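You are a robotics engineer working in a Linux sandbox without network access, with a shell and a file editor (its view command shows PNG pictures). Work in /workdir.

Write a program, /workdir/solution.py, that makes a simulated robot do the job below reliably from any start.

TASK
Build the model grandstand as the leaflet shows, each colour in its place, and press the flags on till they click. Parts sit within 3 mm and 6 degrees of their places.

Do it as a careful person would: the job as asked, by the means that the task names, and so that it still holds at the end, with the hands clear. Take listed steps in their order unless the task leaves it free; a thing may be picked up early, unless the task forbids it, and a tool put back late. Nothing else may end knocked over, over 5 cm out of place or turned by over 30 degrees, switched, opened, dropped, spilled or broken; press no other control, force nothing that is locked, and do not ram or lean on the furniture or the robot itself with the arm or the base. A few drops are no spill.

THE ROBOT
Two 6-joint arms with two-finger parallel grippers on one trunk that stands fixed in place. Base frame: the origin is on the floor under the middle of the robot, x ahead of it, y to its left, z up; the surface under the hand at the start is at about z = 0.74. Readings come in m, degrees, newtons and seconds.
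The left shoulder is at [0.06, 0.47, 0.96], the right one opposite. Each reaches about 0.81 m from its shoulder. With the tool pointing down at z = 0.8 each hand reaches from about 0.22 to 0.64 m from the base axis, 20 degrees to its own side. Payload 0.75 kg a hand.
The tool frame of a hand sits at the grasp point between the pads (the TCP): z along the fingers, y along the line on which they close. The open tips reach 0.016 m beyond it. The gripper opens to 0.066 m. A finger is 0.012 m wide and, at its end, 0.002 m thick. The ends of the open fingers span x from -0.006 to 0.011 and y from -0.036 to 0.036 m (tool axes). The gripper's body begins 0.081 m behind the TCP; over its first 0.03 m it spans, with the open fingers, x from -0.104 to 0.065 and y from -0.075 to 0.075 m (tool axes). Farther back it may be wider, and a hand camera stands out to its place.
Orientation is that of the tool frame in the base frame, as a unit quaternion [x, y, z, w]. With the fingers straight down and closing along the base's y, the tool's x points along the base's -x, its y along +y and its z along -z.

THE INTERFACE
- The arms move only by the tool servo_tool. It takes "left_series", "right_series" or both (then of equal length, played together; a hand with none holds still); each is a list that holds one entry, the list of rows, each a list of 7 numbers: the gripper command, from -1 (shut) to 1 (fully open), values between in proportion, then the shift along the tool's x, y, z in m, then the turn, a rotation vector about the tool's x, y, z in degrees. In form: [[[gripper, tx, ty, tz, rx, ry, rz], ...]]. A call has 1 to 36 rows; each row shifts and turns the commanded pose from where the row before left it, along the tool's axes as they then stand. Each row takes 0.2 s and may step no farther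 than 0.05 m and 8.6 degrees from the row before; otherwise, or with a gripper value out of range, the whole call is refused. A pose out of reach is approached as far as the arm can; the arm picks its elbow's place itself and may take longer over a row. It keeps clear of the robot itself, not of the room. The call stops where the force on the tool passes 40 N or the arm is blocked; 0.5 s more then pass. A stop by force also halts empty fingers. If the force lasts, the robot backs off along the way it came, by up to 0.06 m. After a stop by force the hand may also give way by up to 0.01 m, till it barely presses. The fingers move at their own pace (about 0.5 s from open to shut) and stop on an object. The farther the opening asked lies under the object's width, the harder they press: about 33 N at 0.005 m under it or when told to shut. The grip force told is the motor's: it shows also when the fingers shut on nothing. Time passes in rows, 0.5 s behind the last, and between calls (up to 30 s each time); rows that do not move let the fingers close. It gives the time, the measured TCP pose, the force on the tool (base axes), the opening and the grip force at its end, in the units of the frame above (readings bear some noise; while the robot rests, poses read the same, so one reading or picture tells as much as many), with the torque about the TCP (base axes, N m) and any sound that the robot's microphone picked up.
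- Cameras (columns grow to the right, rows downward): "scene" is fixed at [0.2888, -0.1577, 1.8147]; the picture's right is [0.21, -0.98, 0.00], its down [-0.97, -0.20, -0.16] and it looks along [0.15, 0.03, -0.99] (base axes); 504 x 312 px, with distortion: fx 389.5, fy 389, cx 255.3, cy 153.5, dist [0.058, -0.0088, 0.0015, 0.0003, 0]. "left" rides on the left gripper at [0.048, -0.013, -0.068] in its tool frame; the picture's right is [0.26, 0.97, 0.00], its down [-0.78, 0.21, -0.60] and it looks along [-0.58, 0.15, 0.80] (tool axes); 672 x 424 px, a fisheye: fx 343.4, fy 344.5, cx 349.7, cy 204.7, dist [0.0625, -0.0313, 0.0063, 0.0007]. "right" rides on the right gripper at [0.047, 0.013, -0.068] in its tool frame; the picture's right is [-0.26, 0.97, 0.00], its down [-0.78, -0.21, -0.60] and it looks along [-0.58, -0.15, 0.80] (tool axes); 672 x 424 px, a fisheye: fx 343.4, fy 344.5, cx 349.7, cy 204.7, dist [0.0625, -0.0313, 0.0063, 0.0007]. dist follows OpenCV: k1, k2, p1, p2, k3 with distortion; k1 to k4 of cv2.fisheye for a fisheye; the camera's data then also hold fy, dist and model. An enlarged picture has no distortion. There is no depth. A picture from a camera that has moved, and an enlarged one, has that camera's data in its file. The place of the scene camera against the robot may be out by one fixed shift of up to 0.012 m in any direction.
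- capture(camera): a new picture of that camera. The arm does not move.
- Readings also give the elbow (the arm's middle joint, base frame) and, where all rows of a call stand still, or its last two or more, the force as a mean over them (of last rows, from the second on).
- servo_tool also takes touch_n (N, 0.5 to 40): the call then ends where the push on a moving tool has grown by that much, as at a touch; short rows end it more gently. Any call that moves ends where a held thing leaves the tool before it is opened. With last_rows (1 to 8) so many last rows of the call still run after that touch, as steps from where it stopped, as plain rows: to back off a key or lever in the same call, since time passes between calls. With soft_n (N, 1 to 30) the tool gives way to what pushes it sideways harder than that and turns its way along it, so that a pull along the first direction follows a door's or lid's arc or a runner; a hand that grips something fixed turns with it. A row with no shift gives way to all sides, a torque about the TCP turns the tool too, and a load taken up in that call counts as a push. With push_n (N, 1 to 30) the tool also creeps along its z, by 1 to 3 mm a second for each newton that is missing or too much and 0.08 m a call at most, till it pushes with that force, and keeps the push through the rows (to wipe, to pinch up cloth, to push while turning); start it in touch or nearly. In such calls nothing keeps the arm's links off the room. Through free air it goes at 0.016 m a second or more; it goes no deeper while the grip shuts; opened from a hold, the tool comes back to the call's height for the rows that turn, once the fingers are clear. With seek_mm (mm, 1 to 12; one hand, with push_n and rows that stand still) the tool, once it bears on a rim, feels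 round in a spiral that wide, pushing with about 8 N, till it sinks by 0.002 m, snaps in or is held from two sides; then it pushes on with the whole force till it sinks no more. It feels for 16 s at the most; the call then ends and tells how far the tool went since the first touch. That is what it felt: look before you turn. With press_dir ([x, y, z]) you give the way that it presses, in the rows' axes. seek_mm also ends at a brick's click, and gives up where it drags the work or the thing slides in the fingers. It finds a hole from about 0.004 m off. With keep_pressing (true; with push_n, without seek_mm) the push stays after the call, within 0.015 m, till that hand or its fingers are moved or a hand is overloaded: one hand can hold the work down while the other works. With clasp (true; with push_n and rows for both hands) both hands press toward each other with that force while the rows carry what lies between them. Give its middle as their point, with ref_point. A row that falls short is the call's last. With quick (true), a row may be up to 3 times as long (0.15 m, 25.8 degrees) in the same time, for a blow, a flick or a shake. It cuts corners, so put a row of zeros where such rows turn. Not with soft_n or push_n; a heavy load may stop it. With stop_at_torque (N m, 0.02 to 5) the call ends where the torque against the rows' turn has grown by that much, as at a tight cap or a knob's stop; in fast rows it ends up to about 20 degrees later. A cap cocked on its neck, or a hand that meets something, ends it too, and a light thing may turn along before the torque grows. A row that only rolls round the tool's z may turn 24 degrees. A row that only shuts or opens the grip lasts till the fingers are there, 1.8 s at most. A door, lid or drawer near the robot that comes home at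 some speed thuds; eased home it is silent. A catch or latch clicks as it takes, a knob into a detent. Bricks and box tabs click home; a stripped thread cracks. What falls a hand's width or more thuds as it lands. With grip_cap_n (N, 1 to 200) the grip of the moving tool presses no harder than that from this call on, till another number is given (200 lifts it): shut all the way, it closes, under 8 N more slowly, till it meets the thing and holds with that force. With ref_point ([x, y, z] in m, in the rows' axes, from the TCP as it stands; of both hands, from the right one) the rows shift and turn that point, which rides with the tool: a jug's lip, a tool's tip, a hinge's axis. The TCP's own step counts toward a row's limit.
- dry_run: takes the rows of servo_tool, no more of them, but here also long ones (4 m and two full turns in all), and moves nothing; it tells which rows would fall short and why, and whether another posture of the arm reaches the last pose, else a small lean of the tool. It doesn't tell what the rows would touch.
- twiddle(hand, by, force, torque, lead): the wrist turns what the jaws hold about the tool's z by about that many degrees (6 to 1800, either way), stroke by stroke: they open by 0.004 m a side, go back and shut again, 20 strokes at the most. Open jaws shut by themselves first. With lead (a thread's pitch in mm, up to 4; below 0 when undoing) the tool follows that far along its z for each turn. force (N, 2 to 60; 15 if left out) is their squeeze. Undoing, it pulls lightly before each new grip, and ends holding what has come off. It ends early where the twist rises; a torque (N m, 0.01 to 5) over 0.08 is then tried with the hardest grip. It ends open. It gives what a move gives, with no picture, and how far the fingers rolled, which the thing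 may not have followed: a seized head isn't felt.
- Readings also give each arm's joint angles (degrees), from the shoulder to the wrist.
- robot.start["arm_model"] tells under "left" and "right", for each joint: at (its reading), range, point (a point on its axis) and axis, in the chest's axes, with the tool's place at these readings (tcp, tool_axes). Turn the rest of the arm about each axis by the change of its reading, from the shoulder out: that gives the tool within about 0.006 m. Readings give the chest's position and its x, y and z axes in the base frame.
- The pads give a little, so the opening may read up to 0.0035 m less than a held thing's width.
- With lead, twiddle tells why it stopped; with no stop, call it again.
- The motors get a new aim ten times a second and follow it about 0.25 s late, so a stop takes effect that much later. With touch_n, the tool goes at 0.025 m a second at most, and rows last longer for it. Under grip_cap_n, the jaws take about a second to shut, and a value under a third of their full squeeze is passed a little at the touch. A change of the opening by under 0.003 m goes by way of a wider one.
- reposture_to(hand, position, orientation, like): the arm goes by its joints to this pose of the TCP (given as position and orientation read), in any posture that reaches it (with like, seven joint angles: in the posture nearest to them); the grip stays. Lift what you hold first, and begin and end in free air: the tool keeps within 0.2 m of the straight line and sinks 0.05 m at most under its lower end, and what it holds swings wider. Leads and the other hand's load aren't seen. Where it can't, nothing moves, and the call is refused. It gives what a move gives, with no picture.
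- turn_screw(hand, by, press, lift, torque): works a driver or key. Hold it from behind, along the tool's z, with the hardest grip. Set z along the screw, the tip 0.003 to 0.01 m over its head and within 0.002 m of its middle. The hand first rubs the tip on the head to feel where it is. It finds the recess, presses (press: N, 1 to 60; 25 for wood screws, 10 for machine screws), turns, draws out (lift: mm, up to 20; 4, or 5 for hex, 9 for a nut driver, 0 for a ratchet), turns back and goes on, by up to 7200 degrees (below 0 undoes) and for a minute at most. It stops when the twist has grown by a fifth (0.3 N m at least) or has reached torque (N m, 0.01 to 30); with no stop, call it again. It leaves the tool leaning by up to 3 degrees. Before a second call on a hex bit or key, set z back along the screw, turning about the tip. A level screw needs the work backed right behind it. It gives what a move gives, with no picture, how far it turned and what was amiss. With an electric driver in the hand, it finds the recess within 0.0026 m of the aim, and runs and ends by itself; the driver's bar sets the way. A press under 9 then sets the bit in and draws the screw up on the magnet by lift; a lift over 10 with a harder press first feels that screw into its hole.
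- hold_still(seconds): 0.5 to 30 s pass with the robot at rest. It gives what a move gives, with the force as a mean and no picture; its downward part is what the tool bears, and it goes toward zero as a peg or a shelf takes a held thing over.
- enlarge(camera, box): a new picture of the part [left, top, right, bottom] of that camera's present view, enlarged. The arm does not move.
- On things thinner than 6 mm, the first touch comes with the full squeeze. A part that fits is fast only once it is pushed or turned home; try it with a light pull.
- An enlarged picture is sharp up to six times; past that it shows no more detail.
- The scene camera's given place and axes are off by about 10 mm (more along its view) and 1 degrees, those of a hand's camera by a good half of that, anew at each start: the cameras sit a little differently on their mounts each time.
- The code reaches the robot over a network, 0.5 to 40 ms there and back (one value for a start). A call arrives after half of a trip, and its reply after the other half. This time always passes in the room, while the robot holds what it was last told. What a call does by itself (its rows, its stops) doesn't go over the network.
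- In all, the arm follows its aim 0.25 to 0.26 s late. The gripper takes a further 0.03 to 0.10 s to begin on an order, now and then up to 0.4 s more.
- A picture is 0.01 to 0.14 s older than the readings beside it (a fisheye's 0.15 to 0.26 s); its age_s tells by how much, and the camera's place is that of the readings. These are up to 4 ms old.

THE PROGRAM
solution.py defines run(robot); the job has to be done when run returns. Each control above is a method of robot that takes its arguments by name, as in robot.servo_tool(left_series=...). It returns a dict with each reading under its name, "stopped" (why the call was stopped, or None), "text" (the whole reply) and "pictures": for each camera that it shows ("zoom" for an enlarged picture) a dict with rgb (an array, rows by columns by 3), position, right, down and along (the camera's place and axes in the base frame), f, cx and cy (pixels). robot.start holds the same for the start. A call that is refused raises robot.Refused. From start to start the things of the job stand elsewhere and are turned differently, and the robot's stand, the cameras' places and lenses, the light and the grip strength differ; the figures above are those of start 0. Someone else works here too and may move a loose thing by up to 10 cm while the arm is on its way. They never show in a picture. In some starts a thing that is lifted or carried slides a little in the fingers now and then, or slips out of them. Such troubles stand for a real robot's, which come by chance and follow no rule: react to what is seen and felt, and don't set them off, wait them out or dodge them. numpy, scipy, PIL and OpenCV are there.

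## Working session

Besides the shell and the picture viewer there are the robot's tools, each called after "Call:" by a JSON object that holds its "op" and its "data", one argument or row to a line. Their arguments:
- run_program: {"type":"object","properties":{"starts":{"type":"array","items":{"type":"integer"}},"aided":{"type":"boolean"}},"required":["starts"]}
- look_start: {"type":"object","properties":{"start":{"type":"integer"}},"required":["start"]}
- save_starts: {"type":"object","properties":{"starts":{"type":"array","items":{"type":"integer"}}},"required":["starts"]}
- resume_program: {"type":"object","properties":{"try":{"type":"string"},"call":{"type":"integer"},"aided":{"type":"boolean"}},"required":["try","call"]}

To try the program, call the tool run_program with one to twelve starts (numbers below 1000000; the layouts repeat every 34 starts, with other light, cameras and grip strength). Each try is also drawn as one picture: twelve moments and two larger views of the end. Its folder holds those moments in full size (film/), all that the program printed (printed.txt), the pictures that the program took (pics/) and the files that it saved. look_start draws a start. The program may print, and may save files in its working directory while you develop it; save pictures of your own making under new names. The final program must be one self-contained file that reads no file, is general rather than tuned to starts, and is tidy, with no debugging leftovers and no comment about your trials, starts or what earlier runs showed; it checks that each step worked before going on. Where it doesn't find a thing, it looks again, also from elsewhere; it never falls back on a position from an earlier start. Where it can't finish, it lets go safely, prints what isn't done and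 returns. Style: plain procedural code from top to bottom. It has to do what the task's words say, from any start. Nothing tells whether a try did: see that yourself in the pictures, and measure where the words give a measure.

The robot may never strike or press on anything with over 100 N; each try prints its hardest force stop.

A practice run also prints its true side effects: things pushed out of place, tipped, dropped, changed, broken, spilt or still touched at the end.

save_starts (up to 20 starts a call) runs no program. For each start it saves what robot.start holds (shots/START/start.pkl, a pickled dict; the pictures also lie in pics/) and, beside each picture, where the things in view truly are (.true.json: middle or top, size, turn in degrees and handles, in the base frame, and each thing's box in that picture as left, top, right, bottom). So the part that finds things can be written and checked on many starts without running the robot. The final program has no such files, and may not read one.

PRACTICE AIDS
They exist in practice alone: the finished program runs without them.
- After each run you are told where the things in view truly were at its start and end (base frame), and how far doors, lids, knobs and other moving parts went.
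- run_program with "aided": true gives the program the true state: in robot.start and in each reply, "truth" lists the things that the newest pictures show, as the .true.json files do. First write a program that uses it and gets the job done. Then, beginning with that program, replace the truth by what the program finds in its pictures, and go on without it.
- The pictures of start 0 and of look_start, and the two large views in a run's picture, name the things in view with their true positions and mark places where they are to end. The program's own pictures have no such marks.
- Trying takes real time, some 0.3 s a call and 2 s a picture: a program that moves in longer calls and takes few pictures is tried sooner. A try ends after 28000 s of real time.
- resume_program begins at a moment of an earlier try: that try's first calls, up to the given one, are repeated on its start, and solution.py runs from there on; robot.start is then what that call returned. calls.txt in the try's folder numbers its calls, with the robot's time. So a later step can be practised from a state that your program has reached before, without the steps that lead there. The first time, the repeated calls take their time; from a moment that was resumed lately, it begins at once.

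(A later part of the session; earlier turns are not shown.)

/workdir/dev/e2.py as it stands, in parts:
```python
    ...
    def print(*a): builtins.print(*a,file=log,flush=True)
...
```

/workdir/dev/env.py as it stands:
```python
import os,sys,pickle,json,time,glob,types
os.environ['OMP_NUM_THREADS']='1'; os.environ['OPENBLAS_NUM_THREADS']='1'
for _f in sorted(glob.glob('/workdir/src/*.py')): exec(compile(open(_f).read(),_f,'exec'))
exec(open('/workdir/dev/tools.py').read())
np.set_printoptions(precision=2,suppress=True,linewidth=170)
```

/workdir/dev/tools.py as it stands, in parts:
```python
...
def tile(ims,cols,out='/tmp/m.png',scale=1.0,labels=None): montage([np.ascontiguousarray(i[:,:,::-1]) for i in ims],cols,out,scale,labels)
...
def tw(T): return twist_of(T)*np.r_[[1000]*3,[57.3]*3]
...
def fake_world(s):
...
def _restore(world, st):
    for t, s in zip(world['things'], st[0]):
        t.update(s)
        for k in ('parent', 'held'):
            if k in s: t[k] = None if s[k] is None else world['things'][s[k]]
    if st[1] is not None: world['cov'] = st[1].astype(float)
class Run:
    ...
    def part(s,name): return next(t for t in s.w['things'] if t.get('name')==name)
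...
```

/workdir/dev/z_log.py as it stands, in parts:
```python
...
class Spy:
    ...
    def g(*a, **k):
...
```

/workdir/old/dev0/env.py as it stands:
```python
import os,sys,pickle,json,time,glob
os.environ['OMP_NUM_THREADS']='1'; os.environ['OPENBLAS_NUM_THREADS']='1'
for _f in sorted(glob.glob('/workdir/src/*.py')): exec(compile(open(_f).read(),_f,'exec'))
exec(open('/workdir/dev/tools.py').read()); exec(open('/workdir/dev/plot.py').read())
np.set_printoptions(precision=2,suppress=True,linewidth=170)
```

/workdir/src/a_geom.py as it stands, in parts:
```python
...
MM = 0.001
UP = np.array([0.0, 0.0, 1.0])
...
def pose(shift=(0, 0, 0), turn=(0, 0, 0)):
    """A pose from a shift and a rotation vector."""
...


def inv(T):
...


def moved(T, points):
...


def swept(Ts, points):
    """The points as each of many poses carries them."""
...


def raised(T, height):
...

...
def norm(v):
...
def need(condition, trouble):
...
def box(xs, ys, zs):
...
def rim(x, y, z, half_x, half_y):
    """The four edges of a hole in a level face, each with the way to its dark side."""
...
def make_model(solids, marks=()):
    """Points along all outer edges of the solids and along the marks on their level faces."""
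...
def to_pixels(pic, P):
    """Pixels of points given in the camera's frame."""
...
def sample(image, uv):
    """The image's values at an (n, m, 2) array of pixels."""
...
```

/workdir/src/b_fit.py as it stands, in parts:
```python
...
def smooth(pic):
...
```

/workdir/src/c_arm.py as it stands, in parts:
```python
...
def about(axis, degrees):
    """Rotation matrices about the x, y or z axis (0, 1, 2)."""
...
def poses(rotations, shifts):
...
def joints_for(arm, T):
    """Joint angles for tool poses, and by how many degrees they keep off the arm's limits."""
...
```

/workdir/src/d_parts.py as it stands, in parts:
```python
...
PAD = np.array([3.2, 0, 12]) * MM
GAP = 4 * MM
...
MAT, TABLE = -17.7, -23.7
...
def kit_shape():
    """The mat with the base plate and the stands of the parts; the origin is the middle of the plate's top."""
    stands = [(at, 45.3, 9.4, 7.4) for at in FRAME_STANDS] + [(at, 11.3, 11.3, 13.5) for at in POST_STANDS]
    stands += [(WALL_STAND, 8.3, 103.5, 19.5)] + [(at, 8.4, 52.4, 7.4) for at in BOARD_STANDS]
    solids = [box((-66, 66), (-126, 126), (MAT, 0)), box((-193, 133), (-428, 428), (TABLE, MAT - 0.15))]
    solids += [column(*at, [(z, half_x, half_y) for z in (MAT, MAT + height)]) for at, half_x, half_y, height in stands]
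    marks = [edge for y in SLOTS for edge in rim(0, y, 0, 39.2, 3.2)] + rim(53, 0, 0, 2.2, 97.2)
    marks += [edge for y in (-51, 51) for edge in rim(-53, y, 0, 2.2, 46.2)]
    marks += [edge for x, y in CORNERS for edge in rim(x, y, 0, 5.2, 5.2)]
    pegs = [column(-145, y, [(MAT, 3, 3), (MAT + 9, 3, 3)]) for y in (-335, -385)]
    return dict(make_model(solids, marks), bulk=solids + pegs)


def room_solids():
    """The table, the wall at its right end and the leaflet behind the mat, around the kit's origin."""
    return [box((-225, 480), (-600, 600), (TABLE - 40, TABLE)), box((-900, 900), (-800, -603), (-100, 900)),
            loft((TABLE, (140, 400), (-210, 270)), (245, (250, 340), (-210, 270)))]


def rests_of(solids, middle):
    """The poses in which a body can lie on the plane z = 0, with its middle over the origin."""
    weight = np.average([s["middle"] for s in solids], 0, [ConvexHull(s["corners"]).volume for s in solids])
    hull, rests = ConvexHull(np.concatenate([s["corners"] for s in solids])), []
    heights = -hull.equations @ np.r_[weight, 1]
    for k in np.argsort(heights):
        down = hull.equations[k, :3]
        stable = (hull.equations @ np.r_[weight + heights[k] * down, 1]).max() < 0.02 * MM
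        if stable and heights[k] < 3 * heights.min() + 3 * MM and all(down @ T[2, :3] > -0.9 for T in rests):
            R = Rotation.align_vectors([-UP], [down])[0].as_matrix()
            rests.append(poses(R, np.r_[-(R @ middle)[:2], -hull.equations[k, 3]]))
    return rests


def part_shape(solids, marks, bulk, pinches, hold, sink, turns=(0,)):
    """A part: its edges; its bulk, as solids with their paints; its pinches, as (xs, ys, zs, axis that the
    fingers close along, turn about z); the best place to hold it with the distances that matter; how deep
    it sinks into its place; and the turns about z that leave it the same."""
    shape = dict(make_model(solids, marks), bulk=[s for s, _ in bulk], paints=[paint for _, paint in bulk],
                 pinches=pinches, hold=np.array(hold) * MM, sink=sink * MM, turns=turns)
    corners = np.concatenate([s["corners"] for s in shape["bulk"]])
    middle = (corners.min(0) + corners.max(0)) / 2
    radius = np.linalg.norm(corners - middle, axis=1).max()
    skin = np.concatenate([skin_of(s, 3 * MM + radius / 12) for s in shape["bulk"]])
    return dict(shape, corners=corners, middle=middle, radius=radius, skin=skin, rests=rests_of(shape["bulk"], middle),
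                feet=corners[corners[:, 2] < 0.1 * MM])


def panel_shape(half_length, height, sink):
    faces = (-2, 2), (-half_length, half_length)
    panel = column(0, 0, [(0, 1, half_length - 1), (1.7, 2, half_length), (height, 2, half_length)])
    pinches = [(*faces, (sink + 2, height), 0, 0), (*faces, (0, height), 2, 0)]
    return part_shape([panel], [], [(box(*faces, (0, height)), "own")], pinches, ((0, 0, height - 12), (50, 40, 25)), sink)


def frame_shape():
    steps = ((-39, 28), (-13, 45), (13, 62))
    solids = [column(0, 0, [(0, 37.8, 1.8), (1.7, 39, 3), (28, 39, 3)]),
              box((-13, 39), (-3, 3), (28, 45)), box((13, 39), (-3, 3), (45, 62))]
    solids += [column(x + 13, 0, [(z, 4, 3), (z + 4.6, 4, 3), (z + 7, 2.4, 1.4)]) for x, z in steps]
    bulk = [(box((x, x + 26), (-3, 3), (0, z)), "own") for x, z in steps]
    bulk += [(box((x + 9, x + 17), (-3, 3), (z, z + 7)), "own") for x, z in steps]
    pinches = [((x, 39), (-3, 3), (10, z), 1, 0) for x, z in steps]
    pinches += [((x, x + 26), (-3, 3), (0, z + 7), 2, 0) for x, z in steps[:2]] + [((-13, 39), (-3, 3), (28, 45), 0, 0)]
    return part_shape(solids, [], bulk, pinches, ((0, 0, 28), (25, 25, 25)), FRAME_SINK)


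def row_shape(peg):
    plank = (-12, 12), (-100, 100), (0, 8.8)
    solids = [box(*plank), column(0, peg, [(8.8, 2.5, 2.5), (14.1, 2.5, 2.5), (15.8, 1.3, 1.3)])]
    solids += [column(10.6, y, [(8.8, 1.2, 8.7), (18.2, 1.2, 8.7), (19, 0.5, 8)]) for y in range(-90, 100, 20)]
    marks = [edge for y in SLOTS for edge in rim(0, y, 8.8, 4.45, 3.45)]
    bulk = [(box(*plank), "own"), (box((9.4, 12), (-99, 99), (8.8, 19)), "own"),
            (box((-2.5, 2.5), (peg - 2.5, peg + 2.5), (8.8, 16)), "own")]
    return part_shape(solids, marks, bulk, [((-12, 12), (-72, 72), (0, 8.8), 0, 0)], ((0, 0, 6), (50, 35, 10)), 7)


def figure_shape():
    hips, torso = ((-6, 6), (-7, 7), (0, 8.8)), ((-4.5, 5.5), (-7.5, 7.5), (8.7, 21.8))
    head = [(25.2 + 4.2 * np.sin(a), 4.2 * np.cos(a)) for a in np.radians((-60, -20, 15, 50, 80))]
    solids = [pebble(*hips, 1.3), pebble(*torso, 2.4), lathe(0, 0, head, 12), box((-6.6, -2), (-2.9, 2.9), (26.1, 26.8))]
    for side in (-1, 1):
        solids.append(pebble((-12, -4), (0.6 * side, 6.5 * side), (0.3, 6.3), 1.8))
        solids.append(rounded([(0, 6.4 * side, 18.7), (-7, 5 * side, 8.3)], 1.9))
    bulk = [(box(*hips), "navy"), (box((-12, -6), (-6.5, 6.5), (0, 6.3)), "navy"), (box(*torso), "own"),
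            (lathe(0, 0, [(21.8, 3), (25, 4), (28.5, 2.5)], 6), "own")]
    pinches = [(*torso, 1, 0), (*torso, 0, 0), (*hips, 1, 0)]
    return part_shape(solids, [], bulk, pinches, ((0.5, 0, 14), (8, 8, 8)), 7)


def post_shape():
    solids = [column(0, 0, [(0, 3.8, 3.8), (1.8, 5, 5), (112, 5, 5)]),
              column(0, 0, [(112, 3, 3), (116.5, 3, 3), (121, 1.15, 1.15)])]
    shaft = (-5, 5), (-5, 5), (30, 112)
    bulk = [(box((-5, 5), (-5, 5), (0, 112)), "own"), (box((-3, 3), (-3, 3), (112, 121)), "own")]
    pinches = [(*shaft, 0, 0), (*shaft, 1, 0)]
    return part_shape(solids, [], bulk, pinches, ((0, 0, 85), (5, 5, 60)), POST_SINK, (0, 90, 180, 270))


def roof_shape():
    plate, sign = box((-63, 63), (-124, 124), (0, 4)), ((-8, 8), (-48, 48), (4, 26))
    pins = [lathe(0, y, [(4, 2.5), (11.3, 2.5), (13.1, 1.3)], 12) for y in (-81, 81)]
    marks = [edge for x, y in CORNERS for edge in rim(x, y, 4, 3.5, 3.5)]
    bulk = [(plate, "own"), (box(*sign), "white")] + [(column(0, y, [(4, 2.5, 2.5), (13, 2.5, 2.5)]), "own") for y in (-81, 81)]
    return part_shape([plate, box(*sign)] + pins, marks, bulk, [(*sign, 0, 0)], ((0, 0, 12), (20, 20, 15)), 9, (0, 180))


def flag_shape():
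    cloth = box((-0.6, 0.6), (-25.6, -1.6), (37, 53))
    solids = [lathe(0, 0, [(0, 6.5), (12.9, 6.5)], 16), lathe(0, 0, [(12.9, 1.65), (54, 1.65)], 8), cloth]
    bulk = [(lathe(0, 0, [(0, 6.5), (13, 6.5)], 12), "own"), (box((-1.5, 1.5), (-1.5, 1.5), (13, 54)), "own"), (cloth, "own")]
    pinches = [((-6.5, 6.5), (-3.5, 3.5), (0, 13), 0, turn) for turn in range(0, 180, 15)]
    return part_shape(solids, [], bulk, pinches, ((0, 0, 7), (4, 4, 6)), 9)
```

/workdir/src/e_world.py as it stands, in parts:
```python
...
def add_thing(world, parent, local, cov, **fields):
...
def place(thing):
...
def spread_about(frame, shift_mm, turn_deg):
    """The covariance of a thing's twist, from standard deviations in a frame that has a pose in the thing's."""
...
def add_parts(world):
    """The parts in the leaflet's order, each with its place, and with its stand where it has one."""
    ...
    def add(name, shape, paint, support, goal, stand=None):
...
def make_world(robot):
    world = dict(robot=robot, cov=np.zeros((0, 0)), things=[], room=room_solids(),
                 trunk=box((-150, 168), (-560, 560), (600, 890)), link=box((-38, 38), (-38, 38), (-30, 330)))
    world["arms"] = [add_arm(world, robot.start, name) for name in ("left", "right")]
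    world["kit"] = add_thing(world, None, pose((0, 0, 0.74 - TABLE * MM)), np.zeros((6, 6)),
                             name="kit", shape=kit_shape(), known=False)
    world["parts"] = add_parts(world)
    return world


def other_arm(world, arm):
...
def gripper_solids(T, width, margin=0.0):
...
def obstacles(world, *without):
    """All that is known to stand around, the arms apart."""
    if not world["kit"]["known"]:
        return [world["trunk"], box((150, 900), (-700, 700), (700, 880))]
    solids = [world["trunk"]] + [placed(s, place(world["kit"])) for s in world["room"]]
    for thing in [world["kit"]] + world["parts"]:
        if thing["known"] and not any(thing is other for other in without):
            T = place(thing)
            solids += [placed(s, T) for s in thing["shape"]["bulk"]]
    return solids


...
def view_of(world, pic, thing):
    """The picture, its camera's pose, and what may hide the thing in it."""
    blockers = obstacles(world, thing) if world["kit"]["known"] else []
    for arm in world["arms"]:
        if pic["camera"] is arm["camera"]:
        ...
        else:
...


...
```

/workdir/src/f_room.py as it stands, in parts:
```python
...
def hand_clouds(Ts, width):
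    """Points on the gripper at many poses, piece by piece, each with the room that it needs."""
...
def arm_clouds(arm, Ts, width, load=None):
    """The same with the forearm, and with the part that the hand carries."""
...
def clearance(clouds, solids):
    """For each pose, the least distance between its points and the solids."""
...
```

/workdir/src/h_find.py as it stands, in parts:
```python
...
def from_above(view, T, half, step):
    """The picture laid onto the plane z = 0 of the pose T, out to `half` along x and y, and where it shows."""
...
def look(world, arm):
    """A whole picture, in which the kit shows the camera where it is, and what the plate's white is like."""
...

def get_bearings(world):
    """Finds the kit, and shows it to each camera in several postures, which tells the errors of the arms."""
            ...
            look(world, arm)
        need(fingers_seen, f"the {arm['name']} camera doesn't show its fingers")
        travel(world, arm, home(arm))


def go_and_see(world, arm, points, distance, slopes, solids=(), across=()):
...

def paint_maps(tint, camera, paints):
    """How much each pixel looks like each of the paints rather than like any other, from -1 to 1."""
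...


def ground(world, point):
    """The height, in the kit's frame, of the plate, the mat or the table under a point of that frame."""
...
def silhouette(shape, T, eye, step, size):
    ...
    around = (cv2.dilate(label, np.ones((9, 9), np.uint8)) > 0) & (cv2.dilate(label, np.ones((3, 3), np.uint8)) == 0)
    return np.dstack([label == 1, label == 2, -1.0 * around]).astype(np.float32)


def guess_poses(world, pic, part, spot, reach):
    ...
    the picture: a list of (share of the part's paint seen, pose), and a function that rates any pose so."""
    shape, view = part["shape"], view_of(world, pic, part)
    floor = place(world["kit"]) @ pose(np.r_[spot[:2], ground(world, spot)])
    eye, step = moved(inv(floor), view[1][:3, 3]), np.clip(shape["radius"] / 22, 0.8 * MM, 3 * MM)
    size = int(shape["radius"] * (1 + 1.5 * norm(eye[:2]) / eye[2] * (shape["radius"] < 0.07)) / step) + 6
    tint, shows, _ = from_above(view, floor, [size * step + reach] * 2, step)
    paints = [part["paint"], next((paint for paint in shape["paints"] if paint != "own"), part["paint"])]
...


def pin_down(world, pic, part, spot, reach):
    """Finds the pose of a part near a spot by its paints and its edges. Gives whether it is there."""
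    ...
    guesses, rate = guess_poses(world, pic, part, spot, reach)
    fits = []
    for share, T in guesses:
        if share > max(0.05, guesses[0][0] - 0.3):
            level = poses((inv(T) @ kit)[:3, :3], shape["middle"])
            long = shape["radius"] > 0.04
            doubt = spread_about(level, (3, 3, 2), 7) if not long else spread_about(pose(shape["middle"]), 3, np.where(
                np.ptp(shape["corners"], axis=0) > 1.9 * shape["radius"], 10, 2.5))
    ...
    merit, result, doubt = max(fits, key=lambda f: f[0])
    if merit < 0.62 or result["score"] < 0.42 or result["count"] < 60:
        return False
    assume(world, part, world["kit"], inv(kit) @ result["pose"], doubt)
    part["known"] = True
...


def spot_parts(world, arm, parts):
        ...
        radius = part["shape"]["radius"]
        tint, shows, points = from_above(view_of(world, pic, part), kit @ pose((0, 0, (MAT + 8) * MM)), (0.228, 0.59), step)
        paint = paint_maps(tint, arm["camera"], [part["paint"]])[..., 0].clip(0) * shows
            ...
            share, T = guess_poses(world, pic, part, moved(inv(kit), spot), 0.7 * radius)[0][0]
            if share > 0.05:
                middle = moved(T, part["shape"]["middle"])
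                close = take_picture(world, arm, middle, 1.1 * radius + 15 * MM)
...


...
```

View /tmp/m.png

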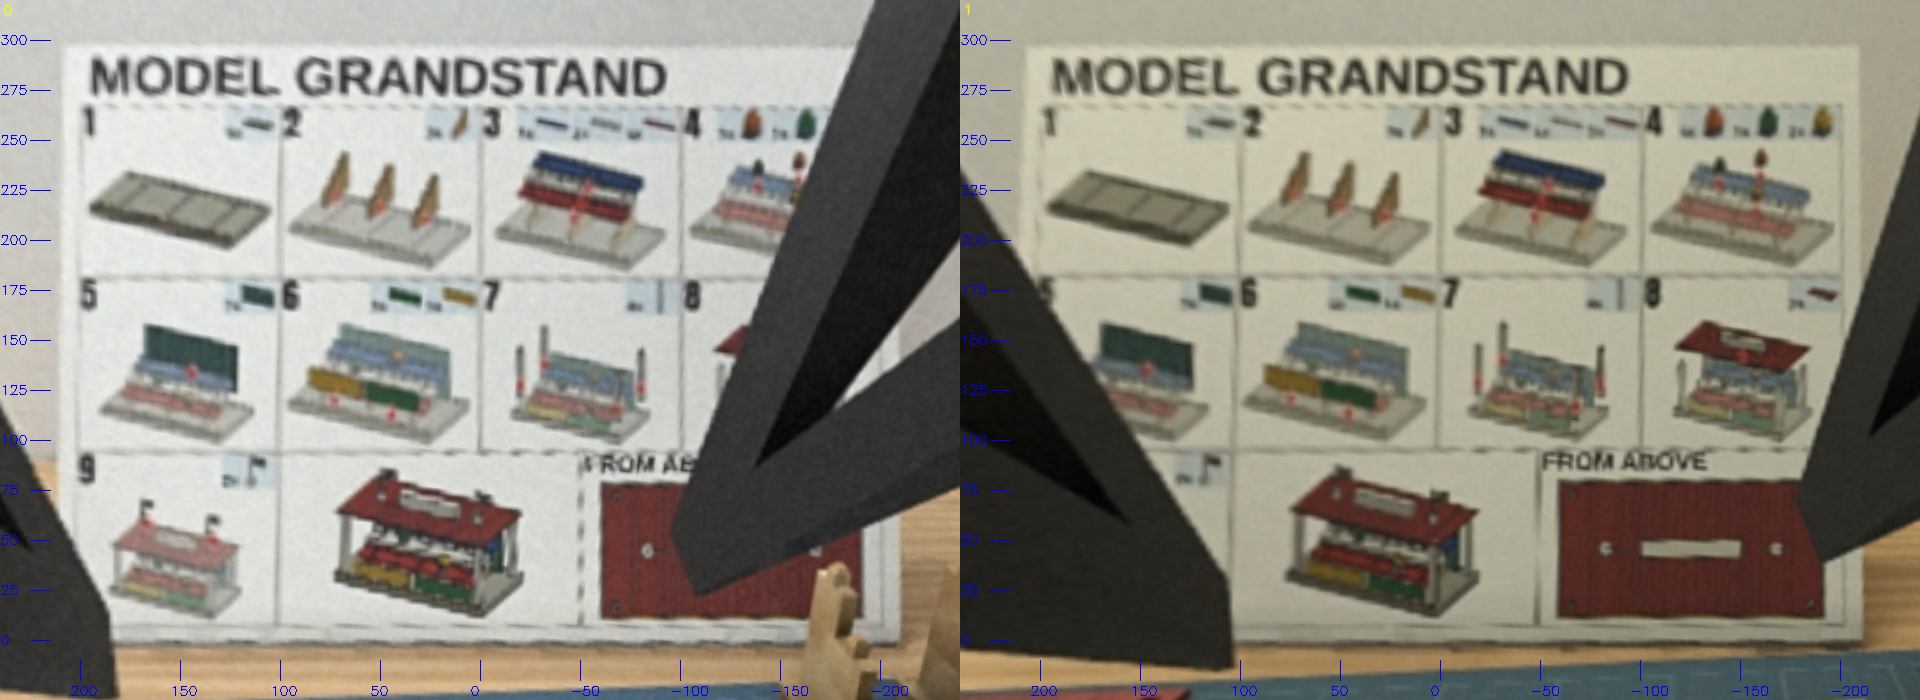

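```bash
cd /workdir && python - <<'E'
s=open('src/d_parts.py').read()
a=s.index('def room_solids'); b=s.index('def rests_of')
s=s[:a]+'''def room_solids():
    """The table and the wall at its right end, around the kit's origin."""
    return [box((-225, 480), (-600, 600), (TABLE - 40, TABLE)), box((-900, 900), (-800, -603), (-100, 900))]


def leaflet_shape():
    """The sheet, with x up its face, and the dark picture in its corner; its bulk takes in its stand."""
    return dict(make_model([box((0, 297), (-210, 210), (-3, 0))], 3 * rim(45, -125.5, 0, 34, 66.5)),
                bulk=[box((-10, 305), (-218, 218), (-130, 8))])


'''+s[b:]
s=s.replace("for y in (-335, -385)]","for y in (-324, -384)]").replace("[(MAT, 3, 3), (MAT + 9, 3, 3)]","[(MAT, 4, 4), (MAT + 9, 4, 4)]")
open('src/d_parts.py','w').write(s)
s=open('src/e_world.py').read()
s=s.replace('''    world["parts"] = add_parts(world)
''','''    world["parts"] = add_parts(world)
    world["leaflet"] = add_thing(world, world["kit"], pose(np.array([180, 0, TABLE + 2]) * MM, (0, -62, 0)), np.zeros((6, 6)),
                                 name="leaflet", shape=leaflet_shape(), known=True)
''').replace('''for thing in [world["kit"]] + world["parts"]:''','''for thing in [world["kit"], world["leaflet"]] + world["parts"]:''')
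open('src/e_world.py','w').write(s)
s=open('src/h_find.py').read()
s=s.replace('''def get_bearings(world):''','''def find_leaflet(world, arm):
    """Measures where the leaflet stands behind the mat, so that the arms keep off it."""
    leaflet, pic = world["leaflet"], look(world, arm)
    view, usual = view_of(world, pic, leaflet), leaflet["local"]
    doubt = spread_about(poses(usual[:3, :3].T, 0), (12, 12, 1), (0.1, 0.7, 4))
    best = max((fit(view, leaflet["shape"], place(world["kit"]) @ pose((0, y, 0)) @ usual, doubt)
                for y in np.arange(-0.1, 0.11, 0.02)), key=lambda result: result["score"])
    if best["score"] > 0.5:
        leaflet["local"] = inv(place(world["kit"])) @ best["pose"]


def get_bearings(world):''')
s=s.replace('''        need(fingers_seen, f"the {arm['name']} camera doesn't show its fingers")
''','''        need(fingers_seen, f"the {arm['name']} camera doesn't show its fingers")
        if arm["name"] == "right":
            find_leaflet(world, arm)
''')
s=s.replace('''def paint_maps(''','''def on_table(world, pic, part, T, half, step):
    """The same, leaving out what is known to be something else and what lies beyond the table."""
    view = view_of(world, pic, part)
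    tint, shows, points = from_above(view, T, half, step)
    eye, at = moved(inv(place(world["kit"])), view[1][:3, 3]), moved(inv(place(world["kit"])), points)
    at = eye + (at - eye) * (TABLE * MM - eye[2]) / (at[..., 2:] - eye[2])
    return tint, shows & (at[..., 0] > -0.222) & (np.abs(at[..., 1]) < 0.595), points


def paint_maps(''')
s=s.replace("tint, shows, _ = from_above(view, floor, [size * step + reach] * 2, step)","tint, shows, _ = on_table(world, pic, part, floor, [size * step + reach] * 2, step)")
s=s.replace('''tint, shows, points = from_above(view_of(world, pic, part), kit @ pose((0, 0, (MAT + 8) * MM)), (0.228, 0.59), step)''','''tint, shows, points = on_table(world, pic, part, kit @ pose((0.02, 0, (MAT + 8) * MM)), (0.25, 0.59), step)''')
s=s.replace('''    shape, view = part["shape"], view_of(world, pic, part)
    floor =''','''    shape = part["shape"]
    floor =''').replace("eye, step = moved(inv(floor), view[1][:3, 3]),",'eye, step = moved(inv(floor), place(pic["camera"])[:3, 3]),')
s=s.replace("-1.0 * around","-2.5 * around")
s=s.replace('''    if merit < 0.62 or result["score"] < 0.42 or result["count"] < 60:
        return False
''','''    if merit < 0.62 or result["score"] < 0.42 or result["count"] < 60 or rate(result["pose"]) < (0.5 if long else 0.1):
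        return False
''').replace('''            long = shape["radius"] > 0.04
''','').replace('''    fits = []
''','''    fits, long = [], shape["radius"] > 0.04
''').replace("if share > 0.05:\n                middle","if share > (0.45 if radius > 0.04 else 0.05):\n                middle")
open('src/h_find.py','w').write(s)
s=open('dev/tools.py').read()
open('dev/tools.py','w').write(s.replace("world['cov'] = st[1].astype(float)","world['cov'] = block_diag(st[1].astype(float),np.zeros((len(world['cov'])-len(st[1]),)*2))"))
E
cat > /tmp/a.py <<'E'
exec(open('/workdir/dev/env.py').read())
_fit=fit; FITS=[]
def fit(*a):
    r=_fit(*a); FITS.append(r); return r
_gp=guess_poses
def guess_poses(*a):
    global RATE
    r=_gp(*a); RATE=r[1]; return r
for s in map(int,sys.argv[1:]):
    R=Run(15,s); w=R.w; pic=R.pic(list(R.taken)[6]); take_picture=lambda *a: pic
    FITS.clear(); find_leaflet(w,w['arms'][1]); print(s,'leaflet',tw(w['leaflet']['local']@pose(turn=(0,62,0))),np.sort([f['score'] for f in FITS[1:]])[::-1][:6])
    out=[]
    for o in R.obs:
        if 'pin' in o:
            pic=R.pic(o['index']); p=R.part(o['pin']); FITS.clear(); ok=pin_down(w,pic,p,o['spot'],0.012)
            if ok or o['ok']:
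                b=max(FITS[:-1] if ok else FITS,key=lambda f:f['score']) if FITS else None
                out.append('%d %s %d>%d %s'%(o['index'],o['pin'][:8],o['ok'],ok,b and '%.2f/%.2f'%(b['score'],RATE(b['pose']))))
    print('   ','; '.join(out))
E
python /tmp/a.py 0 1 4 5 > /tmp/o1 & python /tmp/a.py 7 10 14 15; wait; cat /tmp/o1
```

```text
7 leaflet [189.46 -41.29 -20.98   0.02   0.13  -3.61] [0.86 0.86 0.86 0.86 0.86 0.6 ]
    32 white ro 1>1 0.79/0.64; 37 green fi 1>1 0.64/0.25; 41 roof 1>1 0.85/0.82; 42 red row 1>1 0.81/0.81; 43 blue row 1>1 0.70/0.84; 46 left fla 1>1 0.67/0.18; 47 right fl 1>1 0.82/0.26; 50 yellow f 0>1 0.55/0.20; 55 orange f 1>1 0.54/0.35; 70 yellow f 0>1 0.60/0.20; 73 yellow f 1>1 0.48/0.20
10 leaflet [176.91  41.25 -20.7   -0.02   0.09   4.58] [0.85 0.85 0.85 0.85 0.85 0.55]
    31 white ro 1>1 0.74/0.50; 32 left fla 1>1 0.81/0.45; 35 green fi 1>1 0.59/0.21; 38 roof 1>1 0.84/0.77; 39 red row 1>1 0.79/0.69; 40 blue row 1>1 0.67/0.78
14 leaflet [167.68  65.74 -20.75  -0.02   0.14  -4.9 ] [0.82 0.82 0.82 0.82 0.82 0.47]
    32 red row 1>0 0.65/0.09; 33 white ro 1>0 0.85/0.46; 34 left fla 1>1 0.88/0.43; 36 right fl 1>1 0.86/0.24; 37 yellow f 1>1 0.60/0.28; 40 roof 1>1 0.80/0.72; 41 blue row 1>1 0.65/0.88; 44 green fi 1>1 0.61/0.27; 45 orange f 1>1 0.65/0.31
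15 leaflet [175.5  -51.63 -21.21   0.02  -0.19  -1.7 ] [0.82 0.81 0.81 0.81 0.81 0.42]
    33 white ro 1>1 0.72/0.65; 34 left fla 1>1 0.84/0.39; 35 right fl 1>1 0.81/0.36; 36 yellow f 1>1 0.54/0.41; 37 green fi 1>1 0.57/0.29; 40 roof 1>0 0.87/0.15; 41 red row 1>1 0.77/0.86; 42 blue row 1>1 0.54/0.82
0 leaflet [192.36 -11.86 -20.69  -0.02   0.28  11.04] [0.9  0.9  0.9  0.9  0.9  0.55]
    33 red row 1>1 0.81/0.51; 34 white ro 1>1 0.74/0.59; 35 green fi 1>1 0.63/0.21; 38 roof 1>1 0.83/0.78; 39 blue row 1>1 0.67/0.66; 42 left fla 1>1 0.86/0.16; 63 yellow f 1>1 0.65/0.32; 66 right fl 1>1 0.86/0.36; 71 orange f 1>1 0.66/0.21
1 leaflet [168.79 -79.48 -20.44  -0.01   0.37  -4.03] [0.8  0.8  0.8  0.8  0.45 0.45]
    32 red row 1>0 None; 33 white ro 1>1 0.75/0.53; 34 blue row 1>1 0.70/0.59; 35 yellow f 1>1 0.61/0.20; 36 green fi 1>1 0.48/0.30; 39 roof 1>1 0.92/0.80; 46 left fla 1>1 0.81/0.20; 52 right fl 1>1 0.78/0.27
4 leaflet [182.12  44.78 -21.11   0.02  -0.01  -5.49] [0.86 0.86 0.86 0.85 0.85 0.85]
    31 red row 1>1 0.74/0.74; 32 white ro 1>0 0.78/0.40; 33 blue row 1>0 0.58/0.07; 34 left fla 1>1 0.83/0.31; 35 green fi 1>1 0.62/0.38; 38 roof 1>1 0.77/0.82; 42 right fl 1>1 0.87/0.20; 49 orange f 1>1 0.65/0.24
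5 leaflet [190.57  56.5  -20.62  -0.03   0.28   6.49] [0.85 0.85 0.85 0.85 0.85 0.63]
    31 roof 1>0 0.68/0.17; 32 red row 1>0 0.76/0.18; 33 left fla 0>1 0.82/0.24; 34 left fla 1>1 0.81/0.31; 35 green fi 1>1 0.60/0.17; 38 white ro 1>1 0.67/0.60; 39 blue row 1>0 0.62/0.45; 47 right fl 1>1 0.84/0.21; 53 yellow f 1>1 0.64/0.38; 62 orange f 1>1 0.63/0.19
```

```bash
cd /workdir && cat > /tmp/a.py <<'E'
exec(open('/workdir/dev/env.py').read())
ims=[]
for s,i in ((15,40),(4,33),(4,32),(5,39)):
    R=Run(15,s); w=R.w; pic=R.pic(list(R.taken)[6]); take_picture=lambda *a: pic; find_leaflet(w,w['arms'][1])
    o=[o for o in R.obs if 'pin' in o and o['index']==i][0]; pic=R.pic(i); p=R.part(o['pin'])
    floor=place(w['kit'])@pose(np.r_[o['spot'][:2],ground(w,o['spot'])])
    tint,shows,pts=on_table(w,pic,p,floor,[0.17,0.17],0.001)
    rgb=sample(smooth(pic),to_pixels(pic,moved(inv(view_of(w,pic,p)[1]),pts)))*(0.3+0.7*shows[...,None])
    M=paint_maps(tint,pic['camera'],[p['paint']])*shows[...,None]; print(pic['camera']['white'])
    ims+=[rgb[::-1,::-1].astype(np.uint8),np.repeat(128+127*M[::-1,::-1],3,2).astype(np.uint8)]
tile(ims,4)
E
python /tmp/a.py
```

```text
[ 0.03 -0.06  5.01]
[ 0.07 -0.1   5.38]
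[ 0.07 -0.1   5.38]
[-0.06 -0.02  5.21]
```

View /tmp/m.png

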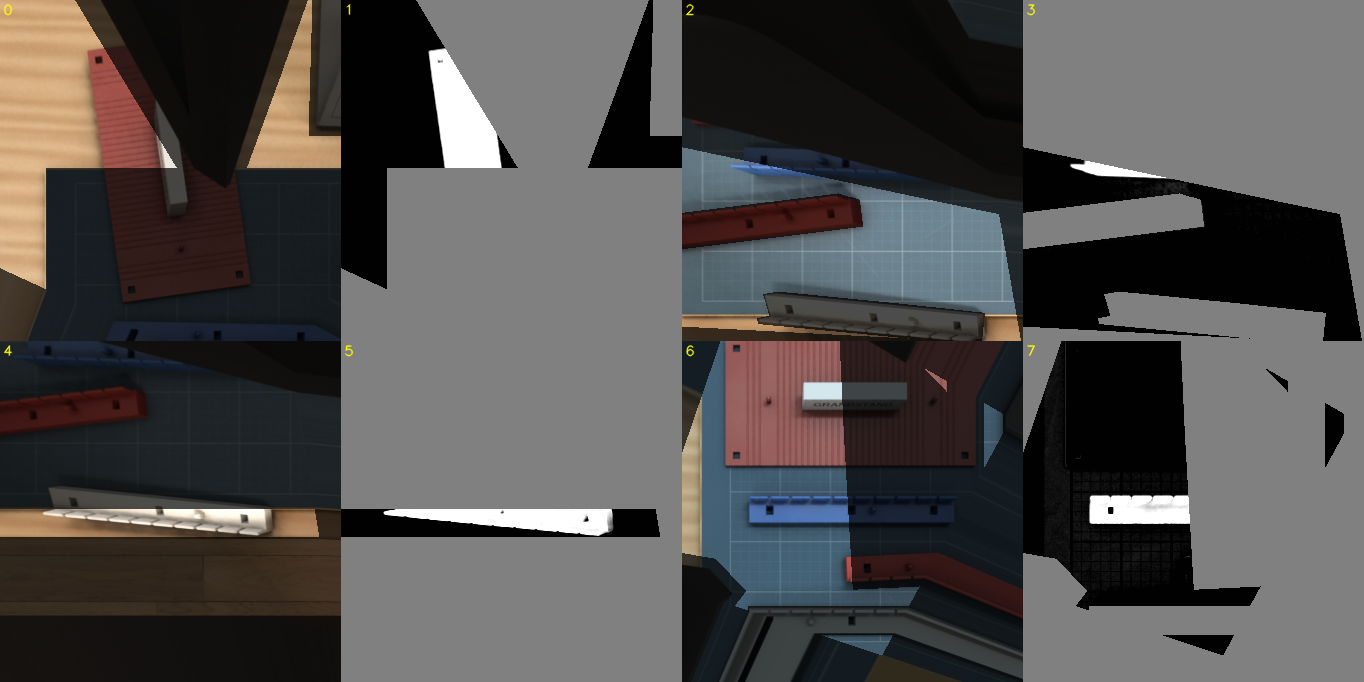

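```bash
cd /workdir && python - <<'E'
s=open('src/e_world.py').read()
s=s.replace('''    blockers = obstacles(world, thing) if world["kit"]["known"] else []
''','''    floor = place(world["kit"])[2, 3] + (MAT + 2) * MM
    blockers = [s for s in obstacles(world, thing) if world["kit"]["known"] and s["corners"][:, 2].max() > floor]
''')
open('src/e_world.py','w').write(s)
s=open('src/h_find.py').read()
s=s.replace('''rate(result["pose"]) < (0.5 if long else 0.1)''','''rate(result["pose"]) < (0.42 if long else 0.08)''')
open('src/h_find.py','w').write(s)
E
cat > src/i_plan.py <<'E'


# ---------------------------------------------------------------- choosing grasps

def grasps_of(shape):
    """All useful ways to pinch a part: the tool's pose in the part's frame, the width between the fingers,
    how far to back off to be clear of the part, and a cost."""
    if "grasps" in shape:
        return shape["grasps"]
    pad = np.array([(-4.7, 0, 3.3), (4.7, 0, 3.3), (-3, 0, -2), (3, 0, -2), (0, 0, 1)]) * MM
    found = []
    for *spans, axis, turn, penalty in shape["pinches"]:
        low, high = np.array(spans).T * MM
        insets = np.array([2.5, 4.5, 7]) * MM
        lines = [np.unique(np.r_[a + insets, b - insets, np.linspace(a, b, 2 * int((b - a) / 0.03) + 3)[1:-1]].round(4)) for a, b in zip(low, high)]
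        lines[axis] = [(low[axis] + high[axis]) / 2]
        facing = np.roll(np.eye(3), axis - 1, axis=0)
        R = np.concatenate([facing @ about(1, np.arange(0, 360, 15.0)) @ about(2, flip) for flip in (0.0, 180.0)])
        Gs = poses(R, np.array(list(itertools.product(*lines)))[:, None]).reshape(-1, 4, 4)
        inside = np.delete(np.minimum(swept(Gs, pad) - low, high - swept(Gs, pad)), axis, -1).min(-1)
        Gs = pose(turn=(0, 0, turn)) @ Gs
        cost = penalty + np.mean(np.clip(1 - inside / (2 * MM), 0, 2.5) ** 2, 1)
        cost += np.sum(((Gs[:, :3, 3] - shape["hold"][0]) / shape["hold"][1]) ** 2, 1)
        keep = cost < cost.min() + 3.5
        found.append((Gs[keep] @ pose(-PAD), np.full(keep.sum(), high[axis] - low[axis]), cost[keep]))
    Gs, width, cost = map(np.concatenate, zip(*found))
    keep = np.ones(len(Gs), bool)
    for back in (0, 0.012, 0.03):
        keep[keep] = clearance(hand_clouds(Gs[keep] @ pose((0, 0, -back)), width[keep] + 2 * GAP), shape["bulk"]) > 2.2 * MM
    Gs, width, cost = Gs[keep], width[keep], cost[keep]
    skin = (shape["skin"] - Gs[:, None, :3, 3]) @ Gs[:, :3, :3]
    between = np.where(np.abs(skin[..., 0] - PAD[0]) < 0.02, 0.016 - skin[..., 2], 0).max(1)
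    shape["grasps"] = dict(G=Gs, width=width, back=np.maximum(between + 0.012, 0.03), cost=cost)
    return shape["grasps"]


def some(grasps, ids):
    return {key: value[ids] for key, value in grasps.items()}


def reach_costs(arm, Ts, back, lift):
    """What it costs the arm to come to each tool pose from behind and to leave it upward; infinite out of reach."""
    behind = Ts @ poses(np.eye(3), -back[..., None] * UP)
    room = np.min([joints_for(arm, T)[1] for T in (Ts, behind, raised(Ts, lift))], 0)
    return np.where(room > 0, 1.5 * np.exp(-room.clip(0) / 6) + 0.6 * (1 + Ts[..., 2, 2]), np.inf)


def room_costs(arm, Ts, grasps, lift, solids):
    """What it costs that the hand comes near other things on that way."""
    wide = grasps["width"] + 2 * GAP
    room = clearance(arm_clouds(arm, Ts, wide), solids)
    for share, height in ((0.3, 0), (0.6, 0), (1, 0), (0, lift / 2), (0, lift)):
        fits = room > -1 * MM
        if fits.any():
            on_way = raised(Ts @ poses(np.eye(3), -share * grasps["back"][:, None] * UP), height)[fits]
            room[fits] = np.minimum(room[fits], clearance(arm_clouds(arm, on_way, (wide if share else grasps["width"])[fits]), solids) - 2 * MM * share)
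    return np.where(room > -1 * MM, 2.5 * np.exp(-room / (1.5 * MM)) + np.exp(-room / (8 * MM)), np.inf)


def costs_at(arm, T, grasps, lift, solids, most=500):
    """For each grasp, what it costs the arm to take the part from the pose T, or to leave it there."""
    Ts = T @ grasps["G"]
    cost = reach_costs(arm, Ts, grasps["back"], lift)
    order = np.argsort(cost + grasps["cost"])[:np.isfinite(cost).sum()]
    out = np.full(len(Ts), np.inf)
    for first in range(0, len(order), 300):
        if np.isfinite(out).sum() < most:
            ids = order[first:first + 300]
            out[ids] = cost[ids] + room_costs(arm, Ts[ids], some(grasps, ids), lift, solids)
    return out


def varied(grasps, cost, count):
    """The cheapest grasps, passing over those much like a cheaper one."""
    cost, ids, G = cost.copy(), [], grasps["G"]
    while len(ids) < count and np.isfinite(cost).any():
        ids.append(cost.argmin())
        apart = np.linalg.norm(G[:, :3, 3] + G[:, :3, :3] @ PAD - moved(G[ids[-1]], PAD), axis=1)
        cost[(np.abs(G[:, :3, :3] - G[ids[-1], :3, :3]).max((1, 2)) < 0.1) & (apart < 0.02)] = np.inf
    return np.array(ids, int)


def goals_of(part):
    return [part["goal"] @ pose(turn=(0, 0, turn)) for turn in part["shape"]["turns"]]


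def lift_of(part):
    return part["shape"]["sink"] + 18 * MM


def free_spots(world, part, solids):
    """Upright poses on clear places of the mat and the table."""
    kit = place(world["kit"])
    spots = np.array([(x, y, ground(world, np.array([x, y, 0]))) for x in (-0.16, -0.125, -0.09, 0.0, 0.06)
                      for y in np.r_[np.arange(-0.39, 0.4, 0.04), -0.48]])
    Ts = kit @ poses(np.eye(3), spots)
    level = [s for s in solids if s["corners"][:, 2].max() > kit[2, 3] + (MAT + 2) * MM]
    clear = clearance([(swept(Ts, np.array([(0, 0, 0.005), (0, 0, 0.04)])), 0.0)], level) > 0.03
    return (Ts[clear & (spots[:, 2] < -5 * MM), None] @ poses(about(2, np.arange(0, 360, 30.0)), 0)).reshape(-1, 4, 4)


def air_spots(part):
    """Poses in free air between the two arms."""
    turns = Rotation.create_group("I").as_matrix()
    turns = np.concatenate([about(2, np.arange(0, 360, 30.0)), turns])
    middles = np.array([(x, y, z) for x in (0.32, 0.4) for y in (-0.08, 0.0, 0.08) for z in (0.87, 0.93)])
    return (poses(turns, middles[:, None]) @ pose(-part["shape"]["middle"])).reshape(-1, 4, 4)


def hands_apart(first, second):
    """The room between two hands on one part, for each pair of their grasps."""
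    room = np.zeros((len(first["G"]), len(second["G"])))
    for k, (G, width, back) in enumerate(zip(first["G"], first["width"], first["back"])):
        solids = gripper_solids(G, width + GAP) + gripper_solids(G @ pose((0, 0, -back / 2)), width + 2 * GAP)
        room[k] = np.min([clearance(hand_clouds(second["G"] @ poses(np.eye(3), -share * second["back"][:, None] * UP),
                                                second["width"] + 2 * GAP), solids) for share in (0, 0.5, 1)], 0)
    return room


def best_relay(part, giver, first, taker, second, spots, in_air, solids):
    """The cheapest way to pass the part from one of the first grasps to one of the second, at one of the spots."""
    pair = first["cost"][:, None] + second["cost"]
    if in_air:
        room = hands_apart(first, second)
        pair = pair + np.where(room > 2 * MM, 3 * np.exp(-room / (6 * MM)), np.inf)
    lift = 0.0 if in_air else 20 * MM
    give, take = (reach_costs(arm, spots[:, None] @ grasps["G"], grasps["back"], lift) for arm, grasps in ((giver, first), (taker, second)))
    extra = 0.5 * (1 - spots[:, 2, 2]) + 10 * (spots[:, 2, 3] - spots[:, 2, 3].min())
    best = (np.inf,)
    bounds = np.array([(pair + a[:, None] + b).min() for a, b in zip(give, take)]) + extra
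    for k in np.argsort(bounds)[:40]:
        if bounds[k] + 0.3 >= best[0]:
            break
        if in_air and clearance([(swept(spots[k:k + 1], part["shape"]["skin"]), 0.0)], solids)[0] < 0.025:
            continue
        ends = []
        for arm, grasps, cost in ((giver, first, give[k]), (taker, second, take[k])):
            ids = np.flatnonzero(np.isfinite(cost))
            cost[ids] += room_costs(arm, spots[k] @ grasps["G"][ids], some(grasps, ids), lift, solids)
            ends.append(cost)
        total = pair + ends[0][:, None] + ends[1] + extra[k]
        i, j = np.unravel_index(total.argmin(), total.shape)
        if total[i, j] < best[0]:
            best = total[i, j], some(first, i), spots[k], some(second, j)
    return best


def plan(world, part):
    """How to get a part to its place: the arm and grasp that take it, and then either the goal to put it at,
    or a spot at which it is set down or passed to the other hand."""
    grasps, solids, lift = grasps_of(part["shape"]), obstacles(world, part), lift_of(part)
    holder = next((arm for arm in world["arms"] if arm["held"] is part), None)
    takes, plans = [], []
    for arm in [holder] if holder else world["arms"]:
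        own = dict(some(dict(arm["grasp"], G=inv(part["local"])), None), cost=np.zeros(1)) if holder else grasps
        cost = own["cost"] + (0 if holder else costs_at(arm, place(part), grasps, lift, solids, 1500))
        own = some(dict(own, cost=cost), np.isfinite(cost))
        takes.append((arm, own))
        for goal in goals_of(part) if len(own["G"]) else []:
            cost = own["cost"] + costs_at(arm, place(part["support"]) @ goal, own, lift, solids, 200)
            plans.append(dict(cost=cost.min(), arm=arm, grasp=some(own, cost.argmin()), goal=goal))
    if min([p["cost"] for p in plans], default=np.inf) > (12 if holder else 5.5):
        for taker in world["arms"]:
            cost = grasps["cost"] + np.min([costs_at(taker, place(part["support"]) @ goal, grasps, lift, solids, 300) for goal in goals_of(part)], 0)
            second = some(dict(grasps, cost=cost), varied(grasps, cost, 50))
            for arm, own in takes:
                first = some(own, varied(own, own["cost"], 30))
                if len(first["G"]) and len(second["G"]):
                    for in_air in [False] * part["shape"]["stands"] + [True] * (arm is not taker):
                        spots = air_spots(part) if in_air else free_spots(world, part, solids)
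                        cost, *relay = best_relay(part, arm, first, taker, second, spots, in_air, solids)
                        if relay:
                            plans.append(dict(cost=cost + 2 * in_air, arm=arm, grasp=relay[0], spot=relay[1], taker=taker if in_air else None, regrasp=relay[2]))
    best = min(plans, key=lambda p: p["cost"], default=None)
    need(best and np.isfinite(best["cost"]), f"no hand can bring the {part['name']} to its place")
    return best
E
python - <<'E'
import re
s=open('/workdir/src/d_parts.py').read()
s=s.replace("fingers close along, turn about z)","fingers close along, turn about z, cost)")
s=s.replace("def part_shape(solids, marks, bulk, pinches, hold, sink, turns=(0,)):","def part_shape(solids, marks, bulk, pinches, hold, sink, turns=(0,), stands=False):")
s=s.replace("sink=sink * MM, turns=turns)","sink=sink * MM, turns=turns, stands=stands)")
s=s.replace("""it sinks into its place; and the turns about z that leave it the same.""","""it sinks into its place; the turns about z that leave it the same; and whether it stands by itself.""")
s=s.replace("pinches = [(*faces, (sink + 2, height), 0, 0), (*faces, (0, height), 2, 0)]","pinches = [(*faces, (sink + 2, height), 0, 0, 0)] + [(*faces, (0, height), 2, 0, 0)] * (height < 55)")
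s=s.replace("(10, z), 1, 0)","(10, z), 1, 0, 0)").replace("(0, z + 7), 2, 0) for","(0, z + 7), 2, 0, 2) for").replace("(28, 45), 0, 0)]","(28, 45), 0, 0, 2)]")
s=s.replace("(0, 8.8), 0, 0)], ((0, 0, 6), (50, 35, 10)), 7)","(0, 8.8), 0, 0, 0)], ((0, 0, 6), (50, 35, 10)), 7, stands=True)")
s=s.replace("pinches = [(*torso, 1, 0), (*torso, 0, 0), (*hips, 1, 0)]","pinches = [(*torso, 1, 0, 0), (*torso, 0, 0, 0.5), (*hips, 1, 0, 0.5)]").replace("((0.5, 0, 14), (8, 8, 8)), 7)","((0.5, 0, 14), (8, 8, 8)), 7, stands=True)")
s=s.replace("[(*shaft, 0, 0), (*shaft, 1, 0)]","[(*shaft, 0, 0, 0), (*shaft, 1, 0, 0)]").replace("[(*sign, 0, 0)]","[(*sign, 0, 0, 0)]").replace("9, (0, 180))","9, (0, 180), True)")
s=s.replace("(0, 13), 0, turn)","(0, 13), 0, turn, 0)").replace("((0, 0, 7), (4, 4, 6)), 9)","((0, 0, 7), (4, 4, 6)), 9, stands=True)")
open('/workdir/src/d_parts.py','w').write(s)
E
cat > /tmp/a.py <<'E'
exec(open('/workdir/dev/env.py').read())
w=fake_world(0); seen=set()
for p in w['parts']:
    if id(p['shape']) not in seen:
        seen.add(id(p['shape'])); t=time.time(); g=grasps_of(p['shape']); print(p['name'],len(g['G']),np.unique(g['width'].round(4),return_counts=True),np.percentile(g['cost'],[0,10,50]),round(time.time()-t,1))
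E
python /tmp/a.py
```

```text
left frame 11150 (array([0.01, 0.04, 0.05]), array([9292,  780, 1078])) [0.   0.4  1.87] 2.8
red row 1838 (array([0.02]), array([1838])) [0.09 0.58 1.75] 0.4
white row 1838 (array([0.02]), array([1838])) [0.09 0.58 1.75] 0.4
blue row 1838 (array([0.02]), array([1838])) [0.09 0.58 1.75] 0.4
yellow figure 4952 (array([0.01, 0.01, 0.01]), array([ 276, 2324, 2352])) [0.03 0.43 2.02] 1.1
wall 1164 (array([0.]), array([1164])) [0.01 0.41 1.82] 0.3
yellow board 7030 (array([0.  , 0.03]), array([3746, 3284])) [0.   0.35 2.09] 1.2
green board 7030 (array([0.  , 0.03]), array([3746, 3284])) [0.   0.35 2.09] 1.3
back left post 6136 (array([0.01]), array([6136])) [0.01 0.35 1.02] 1.1
roof 344 (array([0.02]), array([344])) [0.   0.4  1.48] 0.2
left flag 15604 (array([0.01]), array([15604])) [0.35 0.88 1.93] 3.7
```

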